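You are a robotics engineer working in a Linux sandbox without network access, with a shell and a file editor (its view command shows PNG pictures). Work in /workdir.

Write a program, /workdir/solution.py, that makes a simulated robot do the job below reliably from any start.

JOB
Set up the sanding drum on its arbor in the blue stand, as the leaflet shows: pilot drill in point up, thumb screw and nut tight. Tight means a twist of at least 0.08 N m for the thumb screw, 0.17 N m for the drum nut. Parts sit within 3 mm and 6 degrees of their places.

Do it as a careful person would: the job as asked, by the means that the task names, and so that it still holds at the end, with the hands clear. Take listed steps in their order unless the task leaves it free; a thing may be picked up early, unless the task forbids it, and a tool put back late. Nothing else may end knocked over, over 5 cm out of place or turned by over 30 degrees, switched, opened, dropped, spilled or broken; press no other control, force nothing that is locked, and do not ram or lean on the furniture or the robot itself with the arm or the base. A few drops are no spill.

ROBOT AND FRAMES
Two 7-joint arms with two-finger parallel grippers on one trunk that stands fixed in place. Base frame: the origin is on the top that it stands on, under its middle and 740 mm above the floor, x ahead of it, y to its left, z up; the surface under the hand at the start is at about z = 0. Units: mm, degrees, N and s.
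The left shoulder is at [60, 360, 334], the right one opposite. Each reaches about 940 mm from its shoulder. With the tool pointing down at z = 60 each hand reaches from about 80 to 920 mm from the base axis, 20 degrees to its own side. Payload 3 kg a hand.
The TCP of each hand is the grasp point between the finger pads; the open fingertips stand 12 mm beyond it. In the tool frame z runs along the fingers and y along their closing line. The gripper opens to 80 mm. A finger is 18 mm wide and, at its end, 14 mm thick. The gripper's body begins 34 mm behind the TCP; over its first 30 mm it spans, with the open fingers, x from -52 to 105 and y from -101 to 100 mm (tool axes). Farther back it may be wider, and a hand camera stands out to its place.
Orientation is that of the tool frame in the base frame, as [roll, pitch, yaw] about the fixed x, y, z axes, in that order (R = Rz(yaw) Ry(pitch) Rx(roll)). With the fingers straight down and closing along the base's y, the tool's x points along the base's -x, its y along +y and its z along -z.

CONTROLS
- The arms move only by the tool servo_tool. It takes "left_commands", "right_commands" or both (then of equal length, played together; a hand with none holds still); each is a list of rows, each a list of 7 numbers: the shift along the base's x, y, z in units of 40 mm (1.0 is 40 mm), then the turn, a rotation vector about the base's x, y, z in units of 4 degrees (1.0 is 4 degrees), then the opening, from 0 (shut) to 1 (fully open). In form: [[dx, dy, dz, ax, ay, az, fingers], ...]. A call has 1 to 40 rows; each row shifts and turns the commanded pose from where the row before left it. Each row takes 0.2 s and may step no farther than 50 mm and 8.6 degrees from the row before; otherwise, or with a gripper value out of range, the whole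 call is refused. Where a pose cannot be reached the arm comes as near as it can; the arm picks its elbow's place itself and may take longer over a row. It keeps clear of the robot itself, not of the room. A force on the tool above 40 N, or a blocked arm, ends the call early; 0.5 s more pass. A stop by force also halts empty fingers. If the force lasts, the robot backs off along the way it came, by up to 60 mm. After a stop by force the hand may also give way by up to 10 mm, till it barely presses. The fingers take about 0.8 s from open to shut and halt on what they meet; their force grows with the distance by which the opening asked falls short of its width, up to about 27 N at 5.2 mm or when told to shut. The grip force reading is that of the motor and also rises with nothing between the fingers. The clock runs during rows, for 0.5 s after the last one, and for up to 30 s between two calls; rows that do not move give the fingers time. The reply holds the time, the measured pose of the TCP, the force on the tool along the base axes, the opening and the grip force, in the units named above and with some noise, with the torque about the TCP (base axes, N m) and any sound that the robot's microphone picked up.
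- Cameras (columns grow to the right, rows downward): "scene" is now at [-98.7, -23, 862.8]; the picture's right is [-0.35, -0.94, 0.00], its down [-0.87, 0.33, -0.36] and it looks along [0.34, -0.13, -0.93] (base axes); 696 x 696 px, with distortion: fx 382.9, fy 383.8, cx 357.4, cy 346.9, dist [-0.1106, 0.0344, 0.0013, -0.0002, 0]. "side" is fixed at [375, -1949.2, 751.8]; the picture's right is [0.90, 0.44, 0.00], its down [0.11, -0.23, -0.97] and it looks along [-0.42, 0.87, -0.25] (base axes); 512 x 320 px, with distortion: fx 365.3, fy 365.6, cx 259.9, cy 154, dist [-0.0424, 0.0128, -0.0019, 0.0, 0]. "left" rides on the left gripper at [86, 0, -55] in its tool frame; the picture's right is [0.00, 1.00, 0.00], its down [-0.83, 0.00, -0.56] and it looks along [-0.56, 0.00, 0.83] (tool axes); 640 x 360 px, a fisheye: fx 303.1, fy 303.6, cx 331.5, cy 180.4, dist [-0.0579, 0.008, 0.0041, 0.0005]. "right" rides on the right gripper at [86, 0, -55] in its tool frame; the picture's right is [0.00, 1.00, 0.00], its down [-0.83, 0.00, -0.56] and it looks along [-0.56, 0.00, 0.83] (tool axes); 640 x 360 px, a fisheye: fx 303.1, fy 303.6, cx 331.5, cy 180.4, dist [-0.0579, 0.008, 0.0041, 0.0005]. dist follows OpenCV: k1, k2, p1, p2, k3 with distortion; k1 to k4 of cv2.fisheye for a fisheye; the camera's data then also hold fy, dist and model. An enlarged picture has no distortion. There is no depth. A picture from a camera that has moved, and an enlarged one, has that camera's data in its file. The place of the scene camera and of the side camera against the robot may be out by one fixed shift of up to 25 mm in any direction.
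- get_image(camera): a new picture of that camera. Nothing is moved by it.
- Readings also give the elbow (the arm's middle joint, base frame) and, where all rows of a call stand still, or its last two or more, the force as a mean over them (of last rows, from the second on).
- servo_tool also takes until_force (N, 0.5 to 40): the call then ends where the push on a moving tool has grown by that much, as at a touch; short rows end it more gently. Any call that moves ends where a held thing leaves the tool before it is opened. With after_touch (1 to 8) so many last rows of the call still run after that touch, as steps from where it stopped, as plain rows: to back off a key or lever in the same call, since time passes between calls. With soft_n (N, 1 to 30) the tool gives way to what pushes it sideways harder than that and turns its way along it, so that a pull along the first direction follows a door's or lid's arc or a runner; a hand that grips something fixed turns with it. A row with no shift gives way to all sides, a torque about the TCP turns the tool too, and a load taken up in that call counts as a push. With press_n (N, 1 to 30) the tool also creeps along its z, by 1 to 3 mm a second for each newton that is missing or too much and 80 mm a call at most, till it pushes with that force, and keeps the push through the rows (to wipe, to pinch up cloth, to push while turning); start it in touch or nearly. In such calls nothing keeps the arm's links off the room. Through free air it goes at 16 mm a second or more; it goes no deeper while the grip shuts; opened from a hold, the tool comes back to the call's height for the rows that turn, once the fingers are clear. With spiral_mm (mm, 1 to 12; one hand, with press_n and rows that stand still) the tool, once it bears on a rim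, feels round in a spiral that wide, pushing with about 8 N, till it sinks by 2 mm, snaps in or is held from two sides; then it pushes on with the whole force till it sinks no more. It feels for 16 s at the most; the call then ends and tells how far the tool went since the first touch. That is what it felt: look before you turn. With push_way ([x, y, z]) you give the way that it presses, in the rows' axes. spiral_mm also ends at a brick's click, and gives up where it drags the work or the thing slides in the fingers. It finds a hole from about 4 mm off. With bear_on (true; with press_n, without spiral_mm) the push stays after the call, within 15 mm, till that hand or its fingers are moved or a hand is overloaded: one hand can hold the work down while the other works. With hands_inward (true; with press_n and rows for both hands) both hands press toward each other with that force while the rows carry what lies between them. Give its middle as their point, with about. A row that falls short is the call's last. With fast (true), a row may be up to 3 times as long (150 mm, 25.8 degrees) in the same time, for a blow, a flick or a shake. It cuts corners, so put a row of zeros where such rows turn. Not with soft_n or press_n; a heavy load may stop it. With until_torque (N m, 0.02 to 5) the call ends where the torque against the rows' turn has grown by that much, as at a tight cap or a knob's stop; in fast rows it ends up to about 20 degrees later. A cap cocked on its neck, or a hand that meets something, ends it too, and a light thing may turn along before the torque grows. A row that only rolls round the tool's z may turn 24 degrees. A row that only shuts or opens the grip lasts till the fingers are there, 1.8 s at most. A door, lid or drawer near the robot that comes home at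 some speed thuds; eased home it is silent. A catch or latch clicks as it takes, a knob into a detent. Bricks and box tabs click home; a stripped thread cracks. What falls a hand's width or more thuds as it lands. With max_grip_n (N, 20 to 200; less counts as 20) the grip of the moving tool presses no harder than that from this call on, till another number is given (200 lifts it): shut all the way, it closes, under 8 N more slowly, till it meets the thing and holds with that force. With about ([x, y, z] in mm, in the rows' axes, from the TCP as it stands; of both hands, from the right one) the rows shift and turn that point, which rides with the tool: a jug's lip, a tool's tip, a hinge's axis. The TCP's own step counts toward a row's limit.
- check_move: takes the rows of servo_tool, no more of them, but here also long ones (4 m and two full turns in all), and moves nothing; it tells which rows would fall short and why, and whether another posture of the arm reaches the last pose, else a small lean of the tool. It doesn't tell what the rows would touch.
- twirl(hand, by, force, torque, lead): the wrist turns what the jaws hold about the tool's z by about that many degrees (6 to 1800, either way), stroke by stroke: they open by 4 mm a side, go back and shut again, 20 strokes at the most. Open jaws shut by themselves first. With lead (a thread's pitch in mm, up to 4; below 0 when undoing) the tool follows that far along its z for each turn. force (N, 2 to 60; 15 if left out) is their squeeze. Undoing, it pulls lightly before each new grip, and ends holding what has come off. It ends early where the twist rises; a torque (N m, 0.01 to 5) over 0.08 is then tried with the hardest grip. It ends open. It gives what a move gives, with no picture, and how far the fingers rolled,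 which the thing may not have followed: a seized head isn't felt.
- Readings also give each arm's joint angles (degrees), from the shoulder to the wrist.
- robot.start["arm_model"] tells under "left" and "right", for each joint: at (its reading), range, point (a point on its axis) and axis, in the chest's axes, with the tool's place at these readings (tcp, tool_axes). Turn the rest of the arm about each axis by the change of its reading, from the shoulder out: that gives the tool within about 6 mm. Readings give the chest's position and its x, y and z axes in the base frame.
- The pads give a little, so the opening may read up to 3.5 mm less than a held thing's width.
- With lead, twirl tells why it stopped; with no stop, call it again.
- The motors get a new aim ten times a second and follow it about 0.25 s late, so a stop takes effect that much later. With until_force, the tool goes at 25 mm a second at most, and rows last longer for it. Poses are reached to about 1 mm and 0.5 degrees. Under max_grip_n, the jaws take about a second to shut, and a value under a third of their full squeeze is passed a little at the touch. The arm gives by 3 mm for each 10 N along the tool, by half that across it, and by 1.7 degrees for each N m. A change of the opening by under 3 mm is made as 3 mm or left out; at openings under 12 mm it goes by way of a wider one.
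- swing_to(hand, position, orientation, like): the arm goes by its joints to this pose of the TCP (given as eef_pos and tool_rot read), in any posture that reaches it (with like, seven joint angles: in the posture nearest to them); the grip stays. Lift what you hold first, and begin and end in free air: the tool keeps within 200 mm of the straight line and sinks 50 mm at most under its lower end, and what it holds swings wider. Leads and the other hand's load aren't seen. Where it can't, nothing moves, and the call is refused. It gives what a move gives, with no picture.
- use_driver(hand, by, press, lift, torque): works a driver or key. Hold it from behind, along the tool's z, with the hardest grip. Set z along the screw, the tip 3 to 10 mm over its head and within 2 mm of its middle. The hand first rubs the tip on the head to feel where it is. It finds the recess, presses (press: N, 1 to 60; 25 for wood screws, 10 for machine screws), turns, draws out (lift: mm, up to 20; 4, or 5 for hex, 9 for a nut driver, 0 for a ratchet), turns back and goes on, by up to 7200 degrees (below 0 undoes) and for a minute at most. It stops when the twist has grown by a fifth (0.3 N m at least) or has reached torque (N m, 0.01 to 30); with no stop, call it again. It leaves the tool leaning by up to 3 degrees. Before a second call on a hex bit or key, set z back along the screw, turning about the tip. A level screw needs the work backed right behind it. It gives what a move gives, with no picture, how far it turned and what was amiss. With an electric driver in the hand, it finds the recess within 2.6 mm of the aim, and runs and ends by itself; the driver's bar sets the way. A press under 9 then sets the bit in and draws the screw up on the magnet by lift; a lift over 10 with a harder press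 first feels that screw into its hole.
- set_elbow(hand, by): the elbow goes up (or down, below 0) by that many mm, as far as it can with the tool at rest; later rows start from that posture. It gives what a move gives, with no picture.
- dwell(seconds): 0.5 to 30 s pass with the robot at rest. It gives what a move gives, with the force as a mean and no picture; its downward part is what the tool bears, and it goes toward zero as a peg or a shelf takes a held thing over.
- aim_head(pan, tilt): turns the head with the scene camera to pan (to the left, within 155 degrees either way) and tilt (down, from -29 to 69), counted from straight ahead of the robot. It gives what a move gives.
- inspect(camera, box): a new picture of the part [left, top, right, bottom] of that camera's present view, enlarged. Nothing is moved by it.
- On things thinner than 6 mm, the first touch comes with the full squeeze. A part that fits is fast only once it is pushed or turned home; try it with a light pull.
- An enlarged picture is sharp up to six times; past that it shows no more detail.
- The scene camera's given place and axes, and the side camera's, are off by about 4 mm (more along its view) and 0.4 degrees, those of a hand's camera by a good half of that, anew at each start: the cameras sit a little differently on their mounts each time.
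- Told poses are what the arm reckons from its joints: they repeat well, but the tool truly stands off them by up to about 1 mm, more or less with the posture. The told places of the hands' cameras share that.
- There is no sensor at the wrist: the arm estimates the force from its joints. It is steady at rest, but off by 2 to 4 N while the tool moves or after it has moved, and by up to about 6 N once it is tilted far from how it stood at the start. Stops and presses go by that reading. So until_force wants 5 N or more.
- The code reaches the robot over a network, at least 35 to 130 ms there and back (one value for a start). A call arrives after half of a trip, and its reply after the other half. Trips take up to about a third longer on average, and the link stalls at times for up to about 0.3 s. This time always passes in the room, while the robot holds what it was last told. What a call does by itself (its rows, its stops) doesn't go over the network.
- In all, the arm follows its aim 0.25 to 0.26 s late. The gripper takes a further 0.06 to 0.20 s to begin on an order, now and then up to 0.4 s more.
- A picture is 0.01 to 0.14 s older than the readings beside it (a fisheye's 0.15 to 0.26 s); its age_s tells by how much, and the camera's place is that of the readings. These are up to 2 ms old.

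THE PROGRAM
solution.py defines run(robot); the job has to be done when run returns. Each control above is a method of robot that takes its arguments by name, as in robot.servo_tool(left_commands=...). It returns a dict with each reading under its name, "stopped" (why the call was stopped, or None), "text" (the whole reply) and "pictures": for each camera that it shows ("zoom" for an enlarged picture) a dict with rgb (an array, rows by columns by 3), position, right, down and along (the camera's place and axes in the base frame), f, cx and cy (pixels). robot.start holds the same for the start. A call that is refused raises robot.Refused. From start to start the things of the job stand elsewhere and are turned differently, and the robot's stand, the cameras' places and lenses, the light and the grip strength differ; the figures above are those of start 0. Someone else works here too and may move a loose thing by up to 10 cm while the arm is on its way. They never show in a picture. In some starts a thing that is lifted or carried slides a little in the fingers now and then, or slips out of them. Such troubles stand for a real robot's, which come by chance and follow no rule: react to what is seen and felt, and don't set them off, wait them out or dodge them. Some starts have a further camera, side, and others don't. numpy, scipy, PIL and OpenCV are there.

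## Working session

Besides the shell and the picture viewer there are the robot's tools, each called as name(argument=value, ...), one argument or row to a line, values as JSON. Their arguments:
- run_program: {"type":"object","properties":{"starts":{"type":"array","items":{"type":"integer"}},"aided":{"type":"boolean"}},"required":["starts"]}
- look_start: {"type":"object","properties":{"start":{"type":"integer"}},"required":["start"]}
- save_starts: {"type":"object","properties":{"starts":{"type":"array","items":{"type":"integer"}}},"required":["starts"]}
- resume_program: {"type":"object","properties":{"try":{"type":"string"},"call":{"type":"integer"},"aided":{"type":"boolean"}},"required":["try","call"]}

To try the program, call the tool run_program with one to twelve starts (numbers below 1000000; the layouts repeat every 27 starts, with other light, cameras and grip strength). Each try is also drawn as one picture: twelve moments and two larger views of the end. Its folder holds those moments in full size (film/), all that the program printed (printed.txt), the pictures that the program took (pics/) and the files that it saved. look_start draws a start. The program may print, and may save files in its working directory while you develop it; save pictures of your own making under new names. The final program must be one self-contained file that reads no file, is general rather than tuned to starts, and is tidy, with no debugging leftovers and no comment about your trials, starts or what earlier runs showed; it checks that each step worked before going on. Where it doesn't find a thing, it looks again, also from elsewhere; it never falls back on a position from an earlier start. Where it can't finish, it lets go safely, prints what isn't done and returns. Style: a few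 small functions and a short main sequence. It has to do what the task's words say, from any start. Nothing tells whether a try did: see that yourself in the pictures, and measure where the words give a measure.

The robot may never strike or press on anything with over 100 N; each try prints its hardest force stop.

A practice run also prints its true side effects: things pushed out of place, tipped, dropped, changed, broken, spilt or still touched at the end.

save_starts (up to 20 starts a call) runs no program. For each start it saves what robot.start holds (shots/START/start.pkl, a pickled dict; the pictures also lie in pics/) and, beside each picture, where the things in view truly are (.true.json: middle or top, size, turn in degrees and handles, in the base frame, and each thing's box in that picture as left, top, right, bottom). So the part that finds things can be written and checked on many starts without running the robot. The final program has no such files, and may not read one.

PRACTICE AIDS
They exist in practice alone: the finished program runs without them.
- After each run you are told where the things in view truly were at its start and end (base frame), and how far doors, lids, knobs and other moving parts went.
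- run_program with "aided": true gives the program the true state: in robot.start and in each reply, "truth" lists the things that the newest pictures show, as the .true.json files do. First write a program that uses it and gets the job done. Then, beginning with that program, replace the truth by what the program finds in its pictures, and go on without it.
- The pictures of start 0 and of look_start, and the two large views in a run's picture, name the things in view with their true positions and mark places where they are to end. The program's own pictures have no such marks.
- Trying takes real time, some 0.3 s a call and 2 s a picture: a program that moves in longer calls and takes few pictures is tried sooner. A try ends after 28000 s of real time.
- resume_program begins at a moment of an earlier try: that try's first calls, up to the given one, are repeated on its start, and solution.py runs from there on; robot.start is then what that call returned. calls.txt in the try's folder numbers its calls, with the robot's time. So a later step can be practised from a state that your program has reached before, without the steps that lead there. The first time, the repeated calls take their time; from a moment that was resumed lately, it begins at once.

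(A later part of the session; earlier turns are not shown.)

```bash
cd /workdir && ls && wc -l src/*.py && cat mk.sh dev.sh res.sh
```

```text
__pycache__
data
dev.py
dev.sh
dev_sw.py
devlog.py
diag.py
ed.py
frozen
harness.py
kin.py
last.sh
lg.sh
logs
lyd.py
mk.sh
mont.py
o1.txt
o2.txt
off.py
pics
plan.py
res.sh
rnd.py
runs
scan.py
shots
show.py
sol.py
solution.py
src
src_c1
src_old1
st.py
start0
summ.py
t1.py
t2.py
tune.py
v
vw.py
  219 src/a_base.py
  174 src/b_shapes.py
  125 src/c_survey.py
  232 src/d_bench.py
  252 src/e_handling.py
  332 src/f_steps.py
 1334 total
# usage: sh mk.sh TAG  -> dev solution.py running a frozen copy of the sources
cd /workdir; python3 -c "
import glob
open('sol.py','w').write('\n\n'.join(open(f).read().rstrip('\n')+'\n' for f in sorted(glob.glob('src/[a-z]_*.py'))))"
mkdir -p frozen; cp sol.py frozen/$1.py; python3 -m pyflakes sol.py 2>/dev/null
cat > solution.py <<EOF
import sys; sys.path.insert(0,'/workdir')
import harness
def run(robot):
    harness.drive(robot,harness.load('/workdir/frozen/$1.py'),'$1')
EOF
# usage: sh dev.sh TAG FILE : run FILE's statements in sol's namespace (robot, L, save())
sh /workdir/mk.sh $1; cp $2 /workdir/frozen/$1_dev.py
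cat > /workdir/solution.py <<EOT
import sys; sys.path.insert(0,'/workdir')
import harness, numpy as np
def run(robot):
    sol=harness.load('/workdir/frozen/$1.py')
    def main(r):
        g=vars(sol); g.update(robot=r, L=harness.layout(robot), harness=harness, sol=sol)
        exec(open('/workdir/frozen/$1_dev.py').read(),g)
    harness.drive(robot,sol,'$1',main)
EOT
# usage: sh res.sh TAG STATE 'python statements using sol, bench'
sh /workdir/mk.sh $1
cat > /workdir/solution.py <<EOF
import sys; sys.path.insert(0,'/workdir')
import harness, numpy as np
def run(robot):
    sol=harness.load('/workdir/frozen/$1.py')
    def main(r):
        bench=harness.restore(r,sol,'/workdir/logs/$2.state'); hand=bench.hand
        g=vars(sol); g.update(bench=bench,hand=hand,robot=r)
        exec('''$3''',g)
    harness.drive(robot,sol,'$1',main)
EOF
```

```bash
cd /workdir && cat src/a_*.py src/b_*.py
```

```text
"""Set up the sanding drum on its arbor in the blue stand. Lengths in mm, angles in degrees, base frame."""
import warnings
from contextlib import suppress
from copy import copy
from dataclasses import dataclass, field
from itertools import cycle, product

import cv2
import numpy as np
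from scipy.ndimage import gaussian_filter1d, maximum_filter, minimum_filter
from scipy.spatial import cKDTree
from scipy.spatial.transform import Rotation

warnings.filterwarnings("ignore", "Gimbal lock")

X, Y, Z = np.eye(3)
SHOULDER = np.array([60.0, -360.0, 0.0])
UPPER_ARM, FOREARM, FULL_OPENING = 326.6, 392.8, 80.0


class Failed(Exception):
    """A step did not work."""


def log(*a): pass


# ---------------------------------------------------------------- geometry

def norm(v):
    return np.linalg.norm(v, axis=-1)


def unit(v):
    return v / norm(v)[..., None]


def wrap(angle, period=360):
    return (angle + period / 2) % period - period / 2


def turn(axis, angle):
    return Rotation.from_rotvec(np.asarray(axis) * angle, degrees=True).as_matrix()


def rotvec(matrix):
    return Rotation.from_matrix(matrix).as_rotvec(degrees=True)


def down(yaw, lean=0):
    """Fingers down, camera behind them as seen along yaw; lean swings the fingers toward the camera's side."""
    return turn(Z, yaw) @ np.diag([-1.0, 1, -1]) @ turn(Y, lean)


def bearing(v):
    return np.degrees(np.arctan2(v[1], v[0]))


def angle_between(a, b):
    return np.degrees(np.arccos(np.clip(unit(a) @ unit(b), -1, 1)))


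def at_height(p, z):
    return np.array([p[0], p[1], z], float)


# ---------------------------------------------------------------- the working hand and its camera

class View:
    """An enlarged picture with its pinhole camera."""

    def __init__(self, picture, tool, mount):
        self.tool, self.f, self.middle = tool, picture["f"], np.array([picture["cx"], picture["cy"]])
        self.told_origin = np.array(picture["position"], float)
        self.told_axes = Rotation.from_matrix(np.array([picture[k] for k in ("right", "down", "along")]).T).as_matrix()
        self.rgb, self.fields = np.asarray(picture["rgb"], np.uint8), {}
        self.correct(mount)
        log('view', self)

    def correct(self, mount):
        """mount: the shift and the turn of the camera on its mount, in the tool's axes."""
        self.origin = self.told_origin + self.tool @ mount[:3]
        self.axes = turn(self.tool @ mount[3:], 1) @ self.told_axes

    def edges(self, blur, power):
        if power not in self.fields:
            self.fields[power] = edge_field(self.rgb, power)
        return cv2.GaussianBlur(self.fields[power], (0, 0), max(blur, 0.3))

    def pixels(self, points):
        p = (points - self.origin) @ self.axes
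        return self.middle + self.f * p[..., :2] / np.maximum(p[..., 2:], 1)

    def shows(self, points, margin=2):
        uv = self.pixels(points)
        return ((uv > margin) & (uv < np.array(self.rgb.shape[1::-1]) - 1 - margin)).all(-1)


class Hand:
    """The right hand: p, R and width are its latest readings, held is what it holds, in the tool's frame."""

    def __init__(self, robot):
        self.robot, self.opening, self.mount = robot, FULL_OPENING, np.zeros(6)
        self.held = self.seen = self.origin = None
        self.note(robot.dwell(seconds=0.5))
        self.lens = robot.get_image(camera="right")["pictures"]["right"]
        self.eye = (np.array(self.lens["position"]) - self.p) @ self.R
        self.eye_axes = self.R.T @ np.array([self.lens[k] for k in ("right", "down", "along")]).T

    def note(self, reply):
        self.p, self.R = pose_in(reply, "right")
        self.width, self.torque, self.joints = reply["right_grip_width"], np.array(reply["right_ft_torque"]), reply["right_joint angles"]
        log('reply', reply)
        return reply["stopped"]

    def play(self, steps, rest=2, start=None, **options):
        """Runs through poses and openings, and stands for so many rows; tells why it was stopped, if it was."""
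        rows, pose = [], start or (self.p, self.R)
        for step in (*steps, *[None] * rest):
            if np.isscalar(step):
                self.opening = min(step, FULL_OPENING)
            before, pose = pose, step if isinstance(step, tuple) else pose
            rows += rows_through([before, pose], self.opening)
        for first in range(0, len(rows), 40):
            stopped = self.note(self.robot.servo_tool(right_commands=rows[first:first + 40], **options))
            if stopped:
                log('stopped', stopped[:75], self.p)
                return stopped

    def move(self, p, R=None, step=40, **options):
        return self.play(line((self.p, self.R), (p, self.R if R is None else R), step), **options)

    def is_at(self, p, R, slack):
        return norm(self.p - p) < slack and norm(rotvec(R @ self.R.T)) < slack

    def settle(self, p, R):
        """Makes up for the joints' friction with a few small corrections."""
        for _ in range(4):
            if not self.is_at(p, R, 0.3):
                self.move(p, R, step=15)
        if not self.is_at(p, R, 1.5):
            raise Failed("the arm does not reach its aim")

    def feel_to(self, p, R=None, force=8):
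        """Goes slowly straight to p, or till it touches something; tells how far short it ended."""
        way = unit(p - self.p + 1e-6)
        near = p - way * min(8, norm(p - self.p))
        R = self.R if R is None else R
        self.play(line((self.p, self.R), (near, R), 4) + line((near, R), (p, R), 2), until_force=force)
        return (p - self.p) @ way

    def grip(self, opening, force=200):
        self.play([opening], max_grip_n=force)

    def enlarge(self, middle, corners):
        """An enlarged picture of a box, whose corners are given in focal lengths from its middle pixel."""
        size = np.tile(self.lens["rgb"].shape[1::-1], 2)
        box = np.clip(np.tile(middle, 2) + self.lens["f"] * np.array(corners), 0, size)
        picture = self.robot.inspect(camera="right", box=[int(x) for x in box])["pictures"]["zoom"]
        return View(picture, self.R, self.mount)

    def look(self, point, radius):
        """An enlarged picture of what lies within the radius of the point."""
        p, lens = ((point - self.p) @ self.R - self.eye) @ self.eye_axes, self.lens
        matrix = np.array([[lens["f"], 0, lens["cx"]], [0, lens["fy"], lens["cy"]], [0, 0, 1]])
        middle = cv2.fisheye.distortPoints((p[:2] / p[2]).reshape(1, 1, 2), matrix, np.array(lens["dist"], float))[0, 0]
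        half = np.clip(radius / norm(p), 0.17, 0.5)
        middle = np.clip(middle, half * lens["f"], np.array(lens["rgb"].shape[1::-1]) - half * lens["f"])
        return self.enlarge(middle, [-half, -half, half, half])


def pose_in(reply, side):
    return np.array(reply[side + "_eef_pos"], float), Rotation.from_euler("xyz", reply[side + "_tool_rot"], degrees=True).as_matrix()


def line(start, end, step=40, angle=8):
    """Poses along the straight way from one pose to another."""
    (p0, R0), (p1, R1) = start, end
    w = rotvec(R1 @ R0.T)
    n = int(max(norm(p1 - p0) / step, norm(w) / angle)) + 1
    return [(p0 + (p1 - p0) * k / n, turn(w, k / n) @ R0) for k in range(1, n + 1)]


def through(corners, step=40):
    return [pose for start, end in zip(corners, corners[1:]) for pose in line(start, end, step, min(step / 4, 8))]


def rows_through(poses, opening):
    return [np.r_[(p1 - p0) / 40, rotvec(R1 @ R0.T) / 4, opening / FULL_OPENING].tolist() for (p0, R0), (p1, R1) in zip(poses, poses[1:])]


def swing(robot, side, p, R, like):
    angles = Rotation.from_matrix(R).as_euler("xyz", degrees=True)
    return robot.swing_to(hand=side, position=p.tolist(), orientation=angles.tolist(), like=[float(x) for x in like])


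def posture(p, R):
    """For a pose of the tool, with the elbow upright: the wrist's place, the forearm's direction and the joint angles.

    Where both forearm and fingers are steep the arm swivels its elbow, and the wrist hangs as if the forearm were less steep."""
    flange, fingers = p - 207 * R[:, 2] - at_height(SHOULDER, 334), R[:, 2]
    slope, steepest = unit(flange - 270 * Z), np.interp(-fingers[2], (0.2, 0.6), (125, 55))
    for _ in range(3):
        back = unit(fingers * (slope @ fingers) - slope)
        wrist = flange + 88 * back
        outward, span = unit(wrist * [1, 1, 0]), norm(wrist)
        cosines = (span ** 2 + np.array([-1, 1]) * (FOREARM ** 2 - UPPER_ARM ** 2)) / (2 * span) / [UPPER_ARM, FOREARM]
        rise, fall = np.degrees(np.arccos(np.clip(cosines, -1, 1)) + np.array([1, -1]) * np.arcsin(wrist[2] / span)) + [14.6, 12.1]
        forearm, slope = (outward * np.cos(angle) - Z * np.sin(angle) for angle in np.radians([fall, min(fall, steepest)]))
    roll = bearing([fingers @ unit(slope * slope[2] - Z), fingers @ [-outward[1], outward[0], 0]])
    joints = [bearing(wrist), 90 - rise, 0, rise + fall, roll, angle_between(slope, fingers), wrap(45 - bearing(back @ R)) - 45]
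    return wrist + at_height(SHOULDER, 334), forearm, joints


def strain(joints):
    """Nought where the arm is at ease, more toward the limits of its joints, and infinite beyond them."""
    *_, elbow, roll, bend, spin = joints
    excess = max((elbow - 164) / 6.5, (70 - elbow) / 22, (abs(roll) - 110) / 30, (20 - bend) / 12, (abs(spin + 45) - 115) / 30, 0)
    return 3 * excess if excess < 1 else np.inf
# ---------------------------------------------------------------- shapes, and fitting them to pictures

class Shape:
    """A turned part: the corners (radius, height) of its outside and of its bore; radii named in flats are hexagons."""

    def __init__(self, name, outside, bore=(), flats=()):
        self.name, self.outside, self.bore, self.flats = name, np.array(outside, float), np.reshape(bore, (-1, 2)), flats
        self.radius, self.height = self.outside.max(0)
        self.size = max(self.radius, np.ptp(self.outside[:, 1]) / 2)

    def rim(self, radius, z):
        count = 6 * max(3, int(radius / 2))
        angle = (np.arange(count) + 0.5) * 2 * np.pi / count + np.pi / 6
        normal = np.round(angle * 3 / np.pi) * np.pi / 3 if radius in self.flats else angle
        reach = radius / np.cos(angle - normal)
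        return np.c_[reach * np.cos(angle), reach * np.sin(angle), 0 * angle + z, -np.sin(normal), np.cos(normal), 0 * angle]

    def contains(self, points):
        r, z = norm(points[..., :2]), points[..., 2]
        across = r * np.cos(wrap(np.arctan2(points[..., 1], points[..., 0]), np.pi / 3))
        inside = (z > self.outside[0, 1]) & (z < self.height)
        for corners, sign in ((self.outside, 1), (self.bore, -1)):
            if len(corners):
                wall = np.interp(z, corners[:, 1], corners[:, 0], left=-1)
                inside &= sign * (wall - (across if corners[-1, 0] in self.flats else r)) > 0.03
        return inside

    def outline(self, eye):
        """Points and directions of the edges that an eye sees, all in the shape's own frame."""
        edges = [self.rim(*corner) for corner in (*self.outside, *self.bore)]
        for (radius, bottom), (next_radius, top) in zip(self.outside, self.outside[1:]):
            if radius == next_radius and radius not in self.flats and norm(eye[:2]) > 2 * radius:
                for side in (-1, 1):
                    angle = np.arctan2(eye[1], eye[0]) + side * np.arccos(radius / norm(eye[:2]))
                    heights = np.arange(bottom + 1, top, 2 * norm(eye) / norm(eye[:2]))
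                    edges += [[[radius * np.cos(angle), radius * np.sin(angle), z, 0, 0, 1]] for z in heights]
        edges = np.concatenate(edges)
        rays = edges[:, None, :3] + unit(eye - edges[:, None, :3]) * np.geomspace(0.4, 90, 26)[:, None]
        seen = ~self.contains(rays).any(1)
        return edges[seen, :3], edges[seen, 3:]


STAND = Shape("stand", [(16.8, 14), (16.8, 84.6), (16.4, 85)], [(5.7, 50), (5.7, 83.8), (6.9, 85)], flats=(5.7, 6.9))
ARBOR = Shape("sanding arbor", [(13, 30), (13, 55), (16.5, 55), (16.5, 58.3), (8, 58.5), (8, 108.4), (6.5, 110)],
              [(3.3, 34), (3.3, 108.4), (4.8, 110)])
SPINDLE = Shape("spindle", [(8, 100), (8, 108.4), (6.5, 110)], [(3.3, 100), (3.3, 108.4), (4.8, 110)])
SIDE_HOLE = Shape("side hole", [(5.2, 13), (5.2, 13.6)], [(3.2, 13.4)])
DRILL = Shape("pilot drill", [(2.9, 0), (2.9, 106.5)])
DRILL_END = Shape("pilot drill", [(2.9, 77), (2.9, 106.5)])
SCREW = Shape("thumb screw", [(8.85, 14.1), (8.85, 23.3), (8.3, 24)])
WIDE_WASHER = Shape("wide washer", [(23.4, 0.6), (23.4, 2.4), (22.8, 3)], [(8.3, 0.6), (8.3, 2.4), (8.9, 3)])
RING = Shape("rubber ring", [(18.8, 1.5), (18.8, 10.5), (17.3, 12)], [(8.25, 1.5), (8.25, 10.5), (9.75, 12)])
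SLEEVE = Shape("sanding sleeve", [(21.5, 0), (21.5, 36)], [(19.3, 0), (19.3, 36)])
BRASS_WASHER = Shape("brass washer", [(17, 0.6), (17, 2.4), (16.4, 3)], [(8.3, 0.6), (8.3, 2.4), (8.9, 3)])
DRUM = Shape("drum, with room to spare", [(30, 30), (30, 104), (15, 104), (15, 116), (10, 116), (10, 150)])
FINGERTIPS = Shape("fingertips", [(12, 0), (12, 1)])
NUT = Shape("drum nut", [(11.9, 0), (11.9, 11)], [(8.15, 0), (8.15, 11)], flats=(11.9,))
IN_BLOCK = DRILL, SCREW


@dataclass(eq=False)
class Thing:
    """A shape with the middle of its bottom at p and its axes R; match tells how well its outline was seen."""
    shape: Shape
    p: np.ndarray
    R: np.ndarray = field(default_factory=lambda: np.eye(3))
    match: float = 0.0

    def at(self, height):
        return self.p + height * self.R[:, 2]

    def spun(self, angle):
        return Thing(self.shape, self.p, self.R @ turn(Z, angle), self.match)

    def moved(self, p, R=np.eye(3)):
        """The same thing as seen from outside the frame (p, R) that it is given in."""
        return Thing(self.shape, p + R @ self.p, R @ self.R, self.match)

    def within(self, p, R):
        """The same thing as seen in the frame (p, R)."""
        return self.moved(-p @ R, R.T)

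    def skin(self):
        """Points all over its side."""
        radii, heights = self.shape.outside.T
        levels = np.linspace(heights[0], heights[-1], int(np.ptp(heights) / 6) + 2)
        rims = [self.shape.rim(np.interp(z, heights, radii), z)[:, :3] for z in levels]
        return self.p + np.concatenate(rims) @ self.R.T

    @property
    def tilt(self):
        return angle_between(self.R[:, 2], Z)


def edge_field(rgb, power):
    """Each pixel's edge direction as a doubled angle; power 1 makes all clear edges count alike."""
    lab = cv2.GaussianBlur(cv2.cvtColor(rgb.astype(np.float32) / 255, cv2.COLOR_RGB2Lab), (0, 0), 1.1) * np.float32([1, 1.5, 1.5])
    gx, gy = cv2.Sobel(lab, -1, 1, 0) / 8, cv2.Sobel(lab, -1, 0, 1) / 8
    energy = (gx * gx + gy * gy).sum(-1)
    floor = np.float32(max(6 * np.median(energy), 0.15))
    return np.dstack([(gx * gx - gy * gy).sum(-1), 2 * (gx * gy).sum(-1)]) / ((energy + floor) ** np.float32(power))[..., None]


def agreement(thing, view, blur, power):
    """A function that rates shifts and turns of a thing by how well its outline then lies on the view's edges."""
    top = thing.at(thing.shape.height)
    edges = view.edges(blur * view.f / max((top - view.origin) @ view.axes[:, 2], 30), power)
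    points, along = thing.shape.outline((view.origin - thing.p) @ thing.R)
    points, along = (points - thing.shape.height * Z) @ thing.R.T, along @ thing.R.T
    seen = view.shows(top + points)
    pairs = np.concatenate([points[seen], points[seen] + 0.1 * along[seen]])

    def rate(changes):
        if not seen.any():
            return np.zeros(len(changes))
        turns = Rotation.from_rotvec(changes[:, 3:], degrees=True).as_matrix()
        uv, ahead = np.split(view.pixels(top + changes[:, None, :3] + pairs @ turns.transpose(0, 2, 1)), 2, 1)
        du, dv = np.moveaxis(ahead - uv, -1, 0)
        cos, sin = np.moveaxis(cv2.remap(edges, uv.astype(np.float32), None, cv2.INTER_LINEAR), -1, 0)
        return ((cos * (dv * dv - du * du) - 2 * sin * du * dv) / (du * du + dv * dv + 1e-12)).sum(1)
    return rate, seen.sum()


def fit(thing, views, spread, axes=np.eye(3)):
    """The pose nearby at which the outline agrees best with the views; spread is the doubt along and about the axes."""
    random, height = np.random.default_rng(0), thing.shape.height
    scale = np.kron(np.eye(2), axes) * spread
    mean, cov, seen = np.zeros(6), np.eye(6), thing
    for stage, blur in enumerate((1.2, 0.5, 0.2)):
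        rates, origin = [agreement(seen, view, blur, 0.75 if stage else 1)[0] for view in views], mean
        for count in (200 if stage else 600, 200, 200, 200):
            tries = np.clip(random.multivariate_normal(mean, cov, count), -4, 4)
            rating = sum((rate((tries - origin) @ scale.T) for rate in rates), np.zeros(count))
            best = tries[np.argsort(0.007 * rating.max() * norm(tries * np.sign(spread)) ** 2 - rating)[:20]]
            mean, cov = best.mean(0), 1.3 * np.cov(best.T) + 0.08 * cov
        shift, angles = np.split(scale @ mean, 2)
        R = turn(angles, 1) @ thing.R
        seen = Thing(thing.shape, thing.at(height) + shift - height * R[:, 2], R)
        cov = 3 * cov + 0.002 * np.eye(6)
    seen.match = match(seen, views)
    return seen


def refit(thing, views):
    """Fits a thing that is known to a few millimetres; washers may lie aslant, and the nut any way round."""
    tilt, spin, tries = 1 if thing.shape.height > 15 else 6, 0, [thing]
    if thing.shape is NUT:
        spin, tries = 8, [thing.spun(angle) for angle in (0, 20, 40)]
    elif thing.shape.height < 5 and match(thing, views, 0.6) < 0.7:
        tries += [Thing(thing.shape, at_height(thing.p, 8), turn(axis, 20)) for axis in (X, Y, -X, -Y)]
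    best = max((fit(one, views, [2, 2, 3 * (thing.shape not in IN_BLOCK), tilt, tilt, spin]) for one in tries), key=lambda one: one.match)
    if spin:
        best.match = min(best.match, 5 * (best.match - match(best.spun(30), views)))
    return best


def match(thing, views, blur=0.2):
    rated = [agreement(thing, view, blur, 1) for view in views]
    return sum(rate(np.zeros((1, 6)))[0] for rate, _ in rated) / max(sum(count for _, count in rated), 20)


def camera_mount(views, stands):
    """The camera's error on its mount and the stand's place that explain where each view shows the stand."""
    rows = [np.diag([0.3, 0.3, 0.3, 3, 3, 3, 0, 0, 0])]
    values = [np.zeros(9)]
    for view, stand in zip(views, stands):
        top = stand.at(STAND.height)
        sight = unit(top - view.origin)
        weight = (np.eye(3) - 0.99 * np.outer(sight, sight)) / 0.15
        swing = np.radians(np.cross(view.tool.T, top - view.origin).T)
        rows.append(weight @ np.c_[-view.tool, -swing, np.diag([1, 1, 0])])
        values.append(weight @ (top - STAND.height * Z))
    solution = np.linalg.lstsq(np.concatenate(rows), np.concatenate(values), rcond=None)[0]
    return solution[:6], solution[6:]
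```

```bash
cd /workdir && cat src/c_*.py src/d_*.py
```

```text
# ---------------------------------------------------------------- finding things on the bench

BENCH = np.stack(np.meshgrid(np.arange(-60.0, 800), np.arange(-800.0, 400), indexing="ij"), -1)

# For each shape: the circles (radius, height) that show from above, a circle on its face, and that face's least and
# greatest brightness, redness and yellowness against the bench.
STEEL, DARK = ([-0.6, -0.2, -0.25], [1, -0.02, -0.02]), ([-1.2, -0.2, -0.28], [-0.05, -0.02, -0.04])
DRILL_IN_BLOCK = 4
BRASS = [-0.5, -0.15, 0.1], [1, 0.25, 0.9]
LOOKS = {STAND: ([(16.8, 85), (6, 85)], (12, 85), ([-0.6, -0.6, -0.6], [0.5, -0.17, -0.2])),
         ARBOR: ([(16.5, 58), (7.8, 109), (3.8, 109)], (13, 58), DARK),
         SCREW: ([(8.8, 24)], (5, 24), BRASS),
         WIDE_WASHER: ([(23.2, 3), (8.6, 3)], (16, 3), STEEL),
         RING: ([(18.8, 10), (18.8, 3), (8.3, 10)], (14, 12), DARK),
         SLEEVE: ([(21.5, 36), (19.3, 36)], (20.4, 36), ([-1, 0.05, -0.15], [0.2, 0.7, 0.12])),
         BRASS_WASHER: ([(16.8, 3), (8.6, 3)], (12.7, 3), BRASS),
         NUT: ([(12.4, 10), (8.2, 10)], (10, 11), STEEL)}


def colours(rgb):
    """Log brightness, redness and yellowness."""
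    r, g, b = np.moveaxis(np.log(rgb.astype(np.float32) + 4), -1, 0)
    return np.stack([(r + g + b) / 3, r - g, g - b], -1)


def rod_contrast(places, heights, view):
    """How much an upright rod of the drill's thickness at each place stands out from what is on both sides of it."""
    across = unit(np.cross(np.pad(places - view.origin[:2], [(0, 0), (0, 1)]), Z))[:, None]
    axes = np.pad(places, [(0, 0), (0, 1)])[:, None] + np.outer(heights, Z)
    picture = colours(cv2.blur(view.rgb, (3, 3))) * np.float32([0.3, 1, 1])
    left, *middle, right = (cv2.remap(picture, view.pixels(axes + offset * across).astype(np.float32), None, cv2.INTER_LINEAR,
                                      borderMode=cv2.BORDER_REPLICATE) for offset in (-4.5, -1.3, 1.3, 4.5))
    agreed = ((middle[0] - left) * (middle[1] - right)).sum(-1)
    return np.sqrt(np.maximum(agreed, 0)).clip(0, 0.3).mean(1)


def drill_near(point, views):
    """The upright rod that shows best within a hand's width of the point."""
    places = point[:2] + np.mgrid[-70:71:1.0, -70:71:1.0].reshape(2, -1).T
    contrast = np.prod([rod_contrast(places, range(40, 105, 4), view) for view in views], 0)
    log('rod', np.sqrt(contrast.max()), np.sqrt(contrast[norm(places - places[contrast.argmax()]) > 10].max()))
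    return refit(Thing(DRILL, at_height(places[contrast.argmax()], DRILL_IN_BLOCK)), views)


def laid_flat(views, z):
    """For each view: the part of the bench's grid that it covers at height z, its picture there, and where it holds."""
    plane = np.dstack([BENCH, np.full(BENCH.shape[:2], z)])
    for view in views:
        cells = 20 * np.argwhere(view.shows(plane[::20, ::20]))
        if len(cells):
            part = tuple(slice(max(low - 20, 0), high + 20) for low, high in zip(cells.min(0), cells.max(0)))
            uv = view.pixels(plane[part]).astype(np.float32)
            yield part, cv2.remap(view.rgb, uv, None, cv2.INTER_LINEAR, borderMode=cv2.BORDER_REPLICATE), view.shows(plane[part])


def mosaic(views, z, measure, depth):
    total = np.zeros((*BENCH.shape[:2], depth + 1), np.float32)
    for part, rgb, seen in laid_flat(views, z):
        total[part] += np.dstack([measure(rgb), seen]) * seen[..., None]
    return total[..., :-1] / np.maximum(total[..., -1:], 1)


def opened(mask, size):
    return maximum_filter(minimum_filter(mask, size), size)


def columns(cells, height):
    """Points that fill upright columns from their tops down."""
    tops = np.c_[cells, height + np.zeros(len(cells))]
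    return np.concatenate([tops[tops[:, 2] >= drop] - drop * Z for drop in range(0, 500, 25)])


class Survey:
    """Pictures of the bench from above, and the search for things in them."""

    def __init__(self, views):
        self.views, self.layers = views, {}
        self.wood = np.median(mosaic(views, 0, colours, 3)[180:460, 400:900], (0, 1))

    def circles(self, radius, z):
        """How well a level circle at this height fits round each cell."""
        if z not in self.layers:
            self.layers[z] = mosaic(self.views, z, lambda rgb: edge_field(rgb, 1), 2)
        v, u = np.mgrid[-30:31, -30:31]
        band, angle = np.exp(-0.5 * ((np.hypot(u, v) - radius) / 0.8) ** 2), 2 * np.arctan2(v, u)
        return sum(cv2.filter2D(self.layers[z][..., k], -1, band * wave(angle) / band.sum()) for k, wave in enumerate((np.cos, np.sin)))

    def off_colour(self, thing):
        """How far the thing's face is from its shape's colour, in the view where it is nearest."""
        _, face, (low, high) = LOOKS[thing.shape]
        points, misses = thing.p + thing.shape.rim(*face)[:, :3] @ thing.R.T, [9]
        for view in self.views:
            if view.shows(points).all():
                u, v = view.pixels(points).round().astype(int).T
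                colour = colours(view.rgb[v, u]) - self.wood
                misses.append(np.percentile(norm((colour - np.clip(colour, low, high)) * [0.3, 1, 1]), 60))
        return min(misses)

    def showing(self, thing):
        return [view for view in self.views if view.shows(thing.at(thing.shape.height), 15)]

    def search(self, shape, floors):
        """The places that look most like the shape, each fitted and rated."""
        scores = np.array([np.mean([self.circles(r, floor + z) for r, z in LOOKS[shape][0]], 0) for floor in floors])
        best, found = scores.max(0), []
        cells = np.argwhere((best == maximum_filter(best, 17)) & (best > 0.15))
        for i, j in cells[np.argsort(-best[tuple(cells.T)])[:25]]:
            thing = Thing(shape, at_height(BENCH[i, j], floors[scores[:, i, j].argmax()]))
            if len(found) < 6 and self.off_colour(thing) < 0.2:
                thing = refit(thing, self.showing(thing))
                thing.match -= 2 * self.off_colour(thing)
                found.append(thing)
        return found

    def obstacles(self, front):
        """Points on whatever lies on the wood, and in the leaflets and the wall that rise somewhere beyond x = front."""
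        wood, x = np.zeros(BENCH.shape[:2], bool), BENCH[..., 0]
        for part, rgb, seen in laid_flat(self.views, 0):
            wood[part] |= seen & (norm((colours(cv2.blur(rgb, (3, 3))) - self.wood)[..., 1:]) < 0.075)
        low = opened(~wood, 5)
        wood = opened(~low, 21)
        height = np.minimum(2 * np.maximum.accumulate(opened(~wood & (x > front), (35, 75))).cumsum(0), 270)
        height[x > x[opened(wood, 61)].max()] = 475
        tall = (height > 0) & (BENCH % 15 == 0).all(-1)
        return columns(BENCH[low & (BENCH % 4 == 0).all(-1)], 12), columns(BENCH[tall], height[tall])
# ---------------------------------------------------------------- the bench, and getting about over it

PARTS = [ARBOR, DRILL, SCREW, WIDE_WASHER, RING, RING, RING, SLEEVE, BRASS_WASHER, NUT]
FLOORS = {ARBOR: (0, 8), SCREW: (22,), WIDE_WASHER: (0, 6, 12), RING: (0, 8), SLEEVE: (0, 8), BRASS_WASHER: (0, 6, 12), NUT: (0, 8)}
ARM_BASE, POST = Shape("arm", [(88, 0), (88, 400)]), Shape("post", [(55, 0), (55, 500)])
ROBOT = np.concatenate([Thing(shape, p).skin()[::5] for shape, p in
                        ((ARM_BASE, SHOULDER - 12 * X), (ARM_BASE, SHOULDER * [0.8, -1, 1]), (POST, np.zeros(3)))])


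def hand_boxes(opening):
    """The least and greatest x, |y| and z of a finger's tip and root, the gripper's body, the camera and the wrist."""
    y = opening / 2
    return np.array([[[-9, y, -10], [9, y + 14, 12]], [[-11, y, -35], [11, y + 25, -10]], [[-22, 0, -155], [22, 101, -35]],
                     [[-52, 0, -110], [112, 18, -42]], [[-50, 0, -270], [50, 50, -103]]])


def gaps(points, p, R, boxes):
    """How far each of the hand's boxes is from the nearest of the points."""
    local = (points[norm(points - (p - 110 * R[:, 2])) < 210] - p) @ R
    local[:, 1] = abs(local[:, 1])
    low, high = boxes.transpose(1, 0, 2)[:, :, None]
    return norm(np.maximum(np.maximum(low - local, local - high), 0)).min(1, initial=99)


def arm_gap(points, p, R, wrist, forearm):
    """How far the wrist and the forearm are from the bench, and from the nearest of the points that are not the robot's."""
    side = unit(np.cross(p - wrist, R[:, 2]))
    balls = wrist + np.array([65 * side, -65 * side, 0 * side, -90 * forearm, -180 * forearm])
    near = points[(points[:, 0] > 150) & (norm(points - wrist) < 270)]
    return min(norm(near[:, None] - balls).min(initial=999), balls[:, 2].min()) - 58


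def headroom(p, R, boxes):
    """How far those of the hand's boxes are above the bench."""
    return p[2] + ((boxes[..., ::2] * R[2, ::2]).min(1).sum(1) - boxes[:, 1, 1] * abs(R[2, 1])).min()


def risk(poses, points, opening, passing=False):
    """Nought for poses that are easy to reach and well clear of the points, infinite for impossible ones.

    At work the fingers may come close to things; in passing they have to keep well away, and have nothing between them."""
    boxes, worst = hand_boxes(opening), 0
    boxes[:2, 0, 1] *= not passing
    for p, R in poses:
        wrist, forearm, joints = posture(p, R)
        if strain(joints) == np.inf or passing and headroom(p, R, boxes) < 40:
            return np.inf
        room = min(*gaps(points, p, R, boxes) + np.array([8, 8, 0, 0, 0]) * (not passing), headroom(p, R, boxes[2:]) + 5,
                   arm_gap(points, p, R, wrist, forearm))
        if room < 8.5:
            return np.inf
        worst = max(worst, strain(joints) + max(25 - room, 0) / 3)
    return worst


def safer_way(start, end, points, opening, step=40):
    """The corners of the safer of the way round the upper corner and the straight one, and its risk."""
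    corner = (at_height(start[0], end[0][2]), start[1]) if end[0][2] > start[0][2] else (at_height(end[0], start[0][2]), end[1])
    ways = [start, corner, end], [start, end]
    risks = [risk(through(way, step), points, opening) for way in ways]
    best = int(risks[1] + 0.5 < risks[0])
    return ways[best], risks[best]


def levelled(thing, height, tilt):
    """The thing set flat on the bench, if it was seen within that height and tilt of being so."""
    if abs(thing.p[2]) > height or thing.tilt > tilt:
        return thing
    return Thing(thing.shape, at_height(thing.p, 0), turn(Z, bearing(thing.R[:, 0])), thing.match)


class Bench:
    """Knows where the stand, the parts and the obstacles are, and takes the hand safely among them.

    A part is loose, then placed (let go at its goal, but not checked yet), and then mounted."""

    def __init__(self, hand):
        self.hand, self.loose, self.placed, self.mounted, self.decoys, self.tried = hand, [], None, [], [], []
        self.stand, self.low, self.block, self.fixed = None, np.zeros((0, 3)), np.zeros((0, 3)), ROBOT
        self.lanes, self.hole_seen = cycle([(360, -625), (320, -675), (390, -585)]), False

    def imagine(self, without):
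        """The bench as it would be without some things."""
        other = copy(self)
        other.loose, other.mounted = ([thing for thing in things if thing not in without] for things in (self.loose, self.mounted))
        other.stand, other.placed = (None if thing in without else thing for thing in (self.stand, self.placed))
        return other

    def assembly(self):
        return [thing for thing in (self.stand, *self.mounted, self.placed) if thing]

    def obstacles(self, without=()):
        things = self.assembly() + self.loose
        return np.concatenate([self.fixed, self.block] + [thing.skin() for thing in things if thing not in without])

    def go(self, p, R):
        """Takes the hand to a pose: directly where that is wide open, else high over everything."""
        hand, points = self.hand, self.obstacles()
        way, width = [(hand.p, hand.R), (p, R)], max(hand.width, hand.opening)
        if headroom(p, R, hand_boxes(width)[2:]) < 5:
            raise Failed("the hand would touch the bench")
        if hand.held or abs(hand.joints[2]) > 100 or risk(through(way, 13), points, width, passing=True) > 3.7:
            self.follow(through(safer_way(way[0], self.overhead(*way[0]), points, hand.width, 13)[0]), rest=0)
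            self.cross(*self.overhead(p, R))
            way = safer_way((hand.p, hand.R), (p, R), points, hand.width, 13)[0]
        self.follow(through(way))
        log('short', hand.p - p, rotvec(R @ hand.R.T), posture(p, R)[2]) if not hand.is_at(p, R, 4) else 0
        if not hand.is_at(p, R, 15):
            raise Failed("the arm does not reach its aim")

    def cross(self, p, R):
        """Swings the arm into an easy posture at a pose overhead; where it finds no way, it goes by stages."""
        hand = self.hand
        for stages in ([], [], [0.5], [0, 0.33, 0.67, 1]):
            rolls = [posture(*pose)[2][6] for pose in ((hand.p, hand.R), (p, R))]
            spots = [self.overhead(hand.p + share * (p - hand.p), down(0))[0] + 50 * Z for share in stages]
            poses = [(spot, down(bearing(spot - SHOULDER) - np.interp(share, (0, 1), rolls))) for spot, share in zip(spots, stages)]
            try:
                for pose in (*poses, (p, R)):
                    if stopped := hand.note(swing(hand.robot, "right", *pose, posture(*pose)[2])):
                        raise Failed(stopped)
                return
            except hand.robot.Refused:
                log('REFUSED', stages, hand.p, p, posture(p, R)[2])
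                with suppress(hand.robot.Refused):
                    hand.note(hand.robot.set_elbow(hand="right", by=200))
        raise Failed("the arm finds no way to its aim")

    def overhead(self, p, R):
        """A pose high over the bench, near the given one, that is easy to reach."""
        outward = np.array([max(p[0], 220), p[1], 0]) - SHOULDER
        height = 295 + (max(self.hand.held.p[2] - 15, 0) if self.hand.held else 0)
        spots = [at_height(SHOULDER + unit(outward) * (np.clip(norm(outward), 300, 440) + more), height) for more in range(0, 121, 40)]
        return min(spots, key=lambda spot: max(strain(posture(spot, R)[2]), 0.5)), R

    def follow(self, poses, **options):
        if stopped := self.hand.play(poses, **options):
            raise Failed(stopped)

    def view(self, point, radius, others=(), apart=42, slope=58, side=None):
        """A picture of the point from about that slope, and from that side or one well apart from those of the other views."""
        hand, choices, points = self.hand, [], self.obstacles()
        around = points[norm((points - point)[:, :2]) > max(25, radius - 15)] - point
        around = around[norm(around) < 150]
        for yaw, lean, offset in product(range(0, 360, 20), range(-15, 50, 15), ((0, 0, 95), (0, 0, 150), (0, 0, 220), (-70, 0, 55))):
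            R, distance = down(yaw, lean), norm(offset - hand.eye)
            p = point - R @ offset
            sight = unit(p + R @ hand.eye - point)
            nearest = min([apart] + [angle_between(sight, view.origin - point) for view in others])
            hidden = ((around @ sight > 10) & (norm(np.cross(around, sight)) < 12)).any()
            wish = (apart - nearest) / 4 + abs(90 - angle_between(sight, Z) - slope) / 6 + max(distance / 40, radius / 4 - distance / 12)
            wish += 0 if side is None else angle_between(sight * [1, 1, 0], side) / 4
            choices.append((wish + 10 * hidden + norm(rotvec(R @ hand.R.T)) / 90, p, R))
        best, width = (np.inf,), max(hand.width, hand.opening)
        for cost, p, R in sorted(choices, key=lambda choice: choice[0]):
            cost += 3 * risk([(p, R)], points, width, passing=True) if cost < best[0] else 0
            cost += safer_way((p, R), self.overhead(p, R), points, width)[1] if cost < best[0] else 0
            best = min(best, (cost, p, R), key=lambda choice: choice[0])
        if best[0] == np.inf:
            raise Failed("there is no room to look")
        self.go(*best[1:])
        return hand.look(point, radius)

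    def views(self, point, radius, slope=58):
        first = self.view(point, radius, slope=slope)
        return [first, self.view(point, radius, [first], slope=slope)]

    def survey(self):
        """Looks the whole bench over, and notes the obstacles and the parts that are not mounted yet."""
        hand, views, (x, first) = self.hand, [], next(self.lanes)
        for y in range(first, first + 801, 160):
            self.go(np.array([x, y, 375.0]), down(90, 10))
            middle = hand.lens["cx"], hand.lens["cy"]
            views += [hand.enlarge(middle, box) for box in ([-0.73, -0.55, 0.035, 0.215], [-0.035, -0.55, 0.73, 0.215])]
        if not self.stand:
            self.find_stand(Survey(views))
            for view in views:
                view.correct(hand.mount)
        survey = Survey(views)
        self.low, tall = survey.obstacles(self.stand.p[0] + 110)
        self.fixed = np.concatenate([ROBOT, tall])
        self.find_parts(survey)

    def find_stand(self, survey):
        """Finds the stand, and learns from six views of it how the camera sits on its mount."""
        for stand in sorted(survey.search(STAND, (0,)), key=lambda thing: -thing.match)[:2]:
            top, views = at_height(stand.p, STAND.height), []
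            lean = np.interp(norm(at_height(top, 0) - SHOULDER), (190, 250), (35, 20))
            for roll, distance in ((-100, 70), (-100, 150), (0, 150), (0, 70), (100, 70), (100, 150)):
                R = down(bearing(top - SHOULDER), lean) @ turn(Z, roll)
                self.go(top - distance * R[:, 2], R)
                views.append(self.hand.look(top, 26))
            stand = max((fit(Thing(STAND, at_height(top, 0), turn(Z, yaw)), views[:1], [3, 3, 3, 0, 0, 8]) for yaw in (-110, -90, -70)),
                        key=lambda thing: thing.match)
            stands = [fit(Thing(STAND, at_height(top, 0), stand.R), [view], [3, 3, 3, 0, 0, 2]) for view in views]
            log('stands', [round(one.match, 2) for one in stands], bearing(stand.R[:, 0]))
            if np.median([one.match for one in stands]) > 0.3:
                self.hand.mount, place = camera_mount(views, stands)
                self.stand = Thing(STAND, place, turn(Z, np.median([wrap(bearing(one.R[:, 0]) + 90, 60) for one in stands]) - 90))
                log('stand', self.stand, self.hand.mount)
                return
        raise Failed("the stand was not found")

    def find_parts(self, survey):
        wanted = PARTS[len(self.mounted):]
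        found = [thing for shape in FLOORS if shape in wanted for thing in survey.search(shape, FLOORS[shape])]
        found += [refit(thing, survey.showing(thing)) for thing in self.loose if thing.shape is not DRILL]
        self.loose = []
        for thing in sorted(found, key=lambda thing: -thing.match):
            rivals = [other for other in self.loose if other.shape is not BRASS_WASHER or thing.shape is not RING] + [self.stand]
            rivals += [other for other in self.decoys if other.shape is thing.shape]
            vacant = all(norm((thing.p - other.p)[:2]) > 12 for other in rivals)
            if vacant and thing.match > 0.45 and thing.p[2] > -6 and len(self.all(thing.shape)) < wanted.count(thing.shape):
                self.loose.append(levelled(thing, 3.5, 7))
                log('found', thing)
        for thing in self.loose:
            self.low = self.low[norm((self.low - thing.p)[:, :2]) > thing.shape.radius + 5]
        for screw in self.all(SCREW) * (DRILL in wanted):
            self.find_drill(screw)

    def find_drill(self, screw):
        """The drill stands in the same block as the thumb screw, and hardly shows from above."""
        around = np.mgrid[-75:76:10, -75:76:10].reshape(2, -1).T
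        self.block = columns(screw.p[:2] + around[norm(around) < 75], 112)
        drill = drill_near(screw.p, self.views(at_height(screw.p, 65), 90, slope=50))
        along = turn(Z, bearing(drill.p - screw.p))[:2, :2]
        self.block = columns(drill.p[:2] + np.mgrid[-70:71:5, -20:21:5].reshape(2, -1).T @ along.T, 34)
        self.loose.append(drill)
        log('found', drill)

    def all(self, shape):
        return [thing for thing in self.loose if thing.shape is shape]
```

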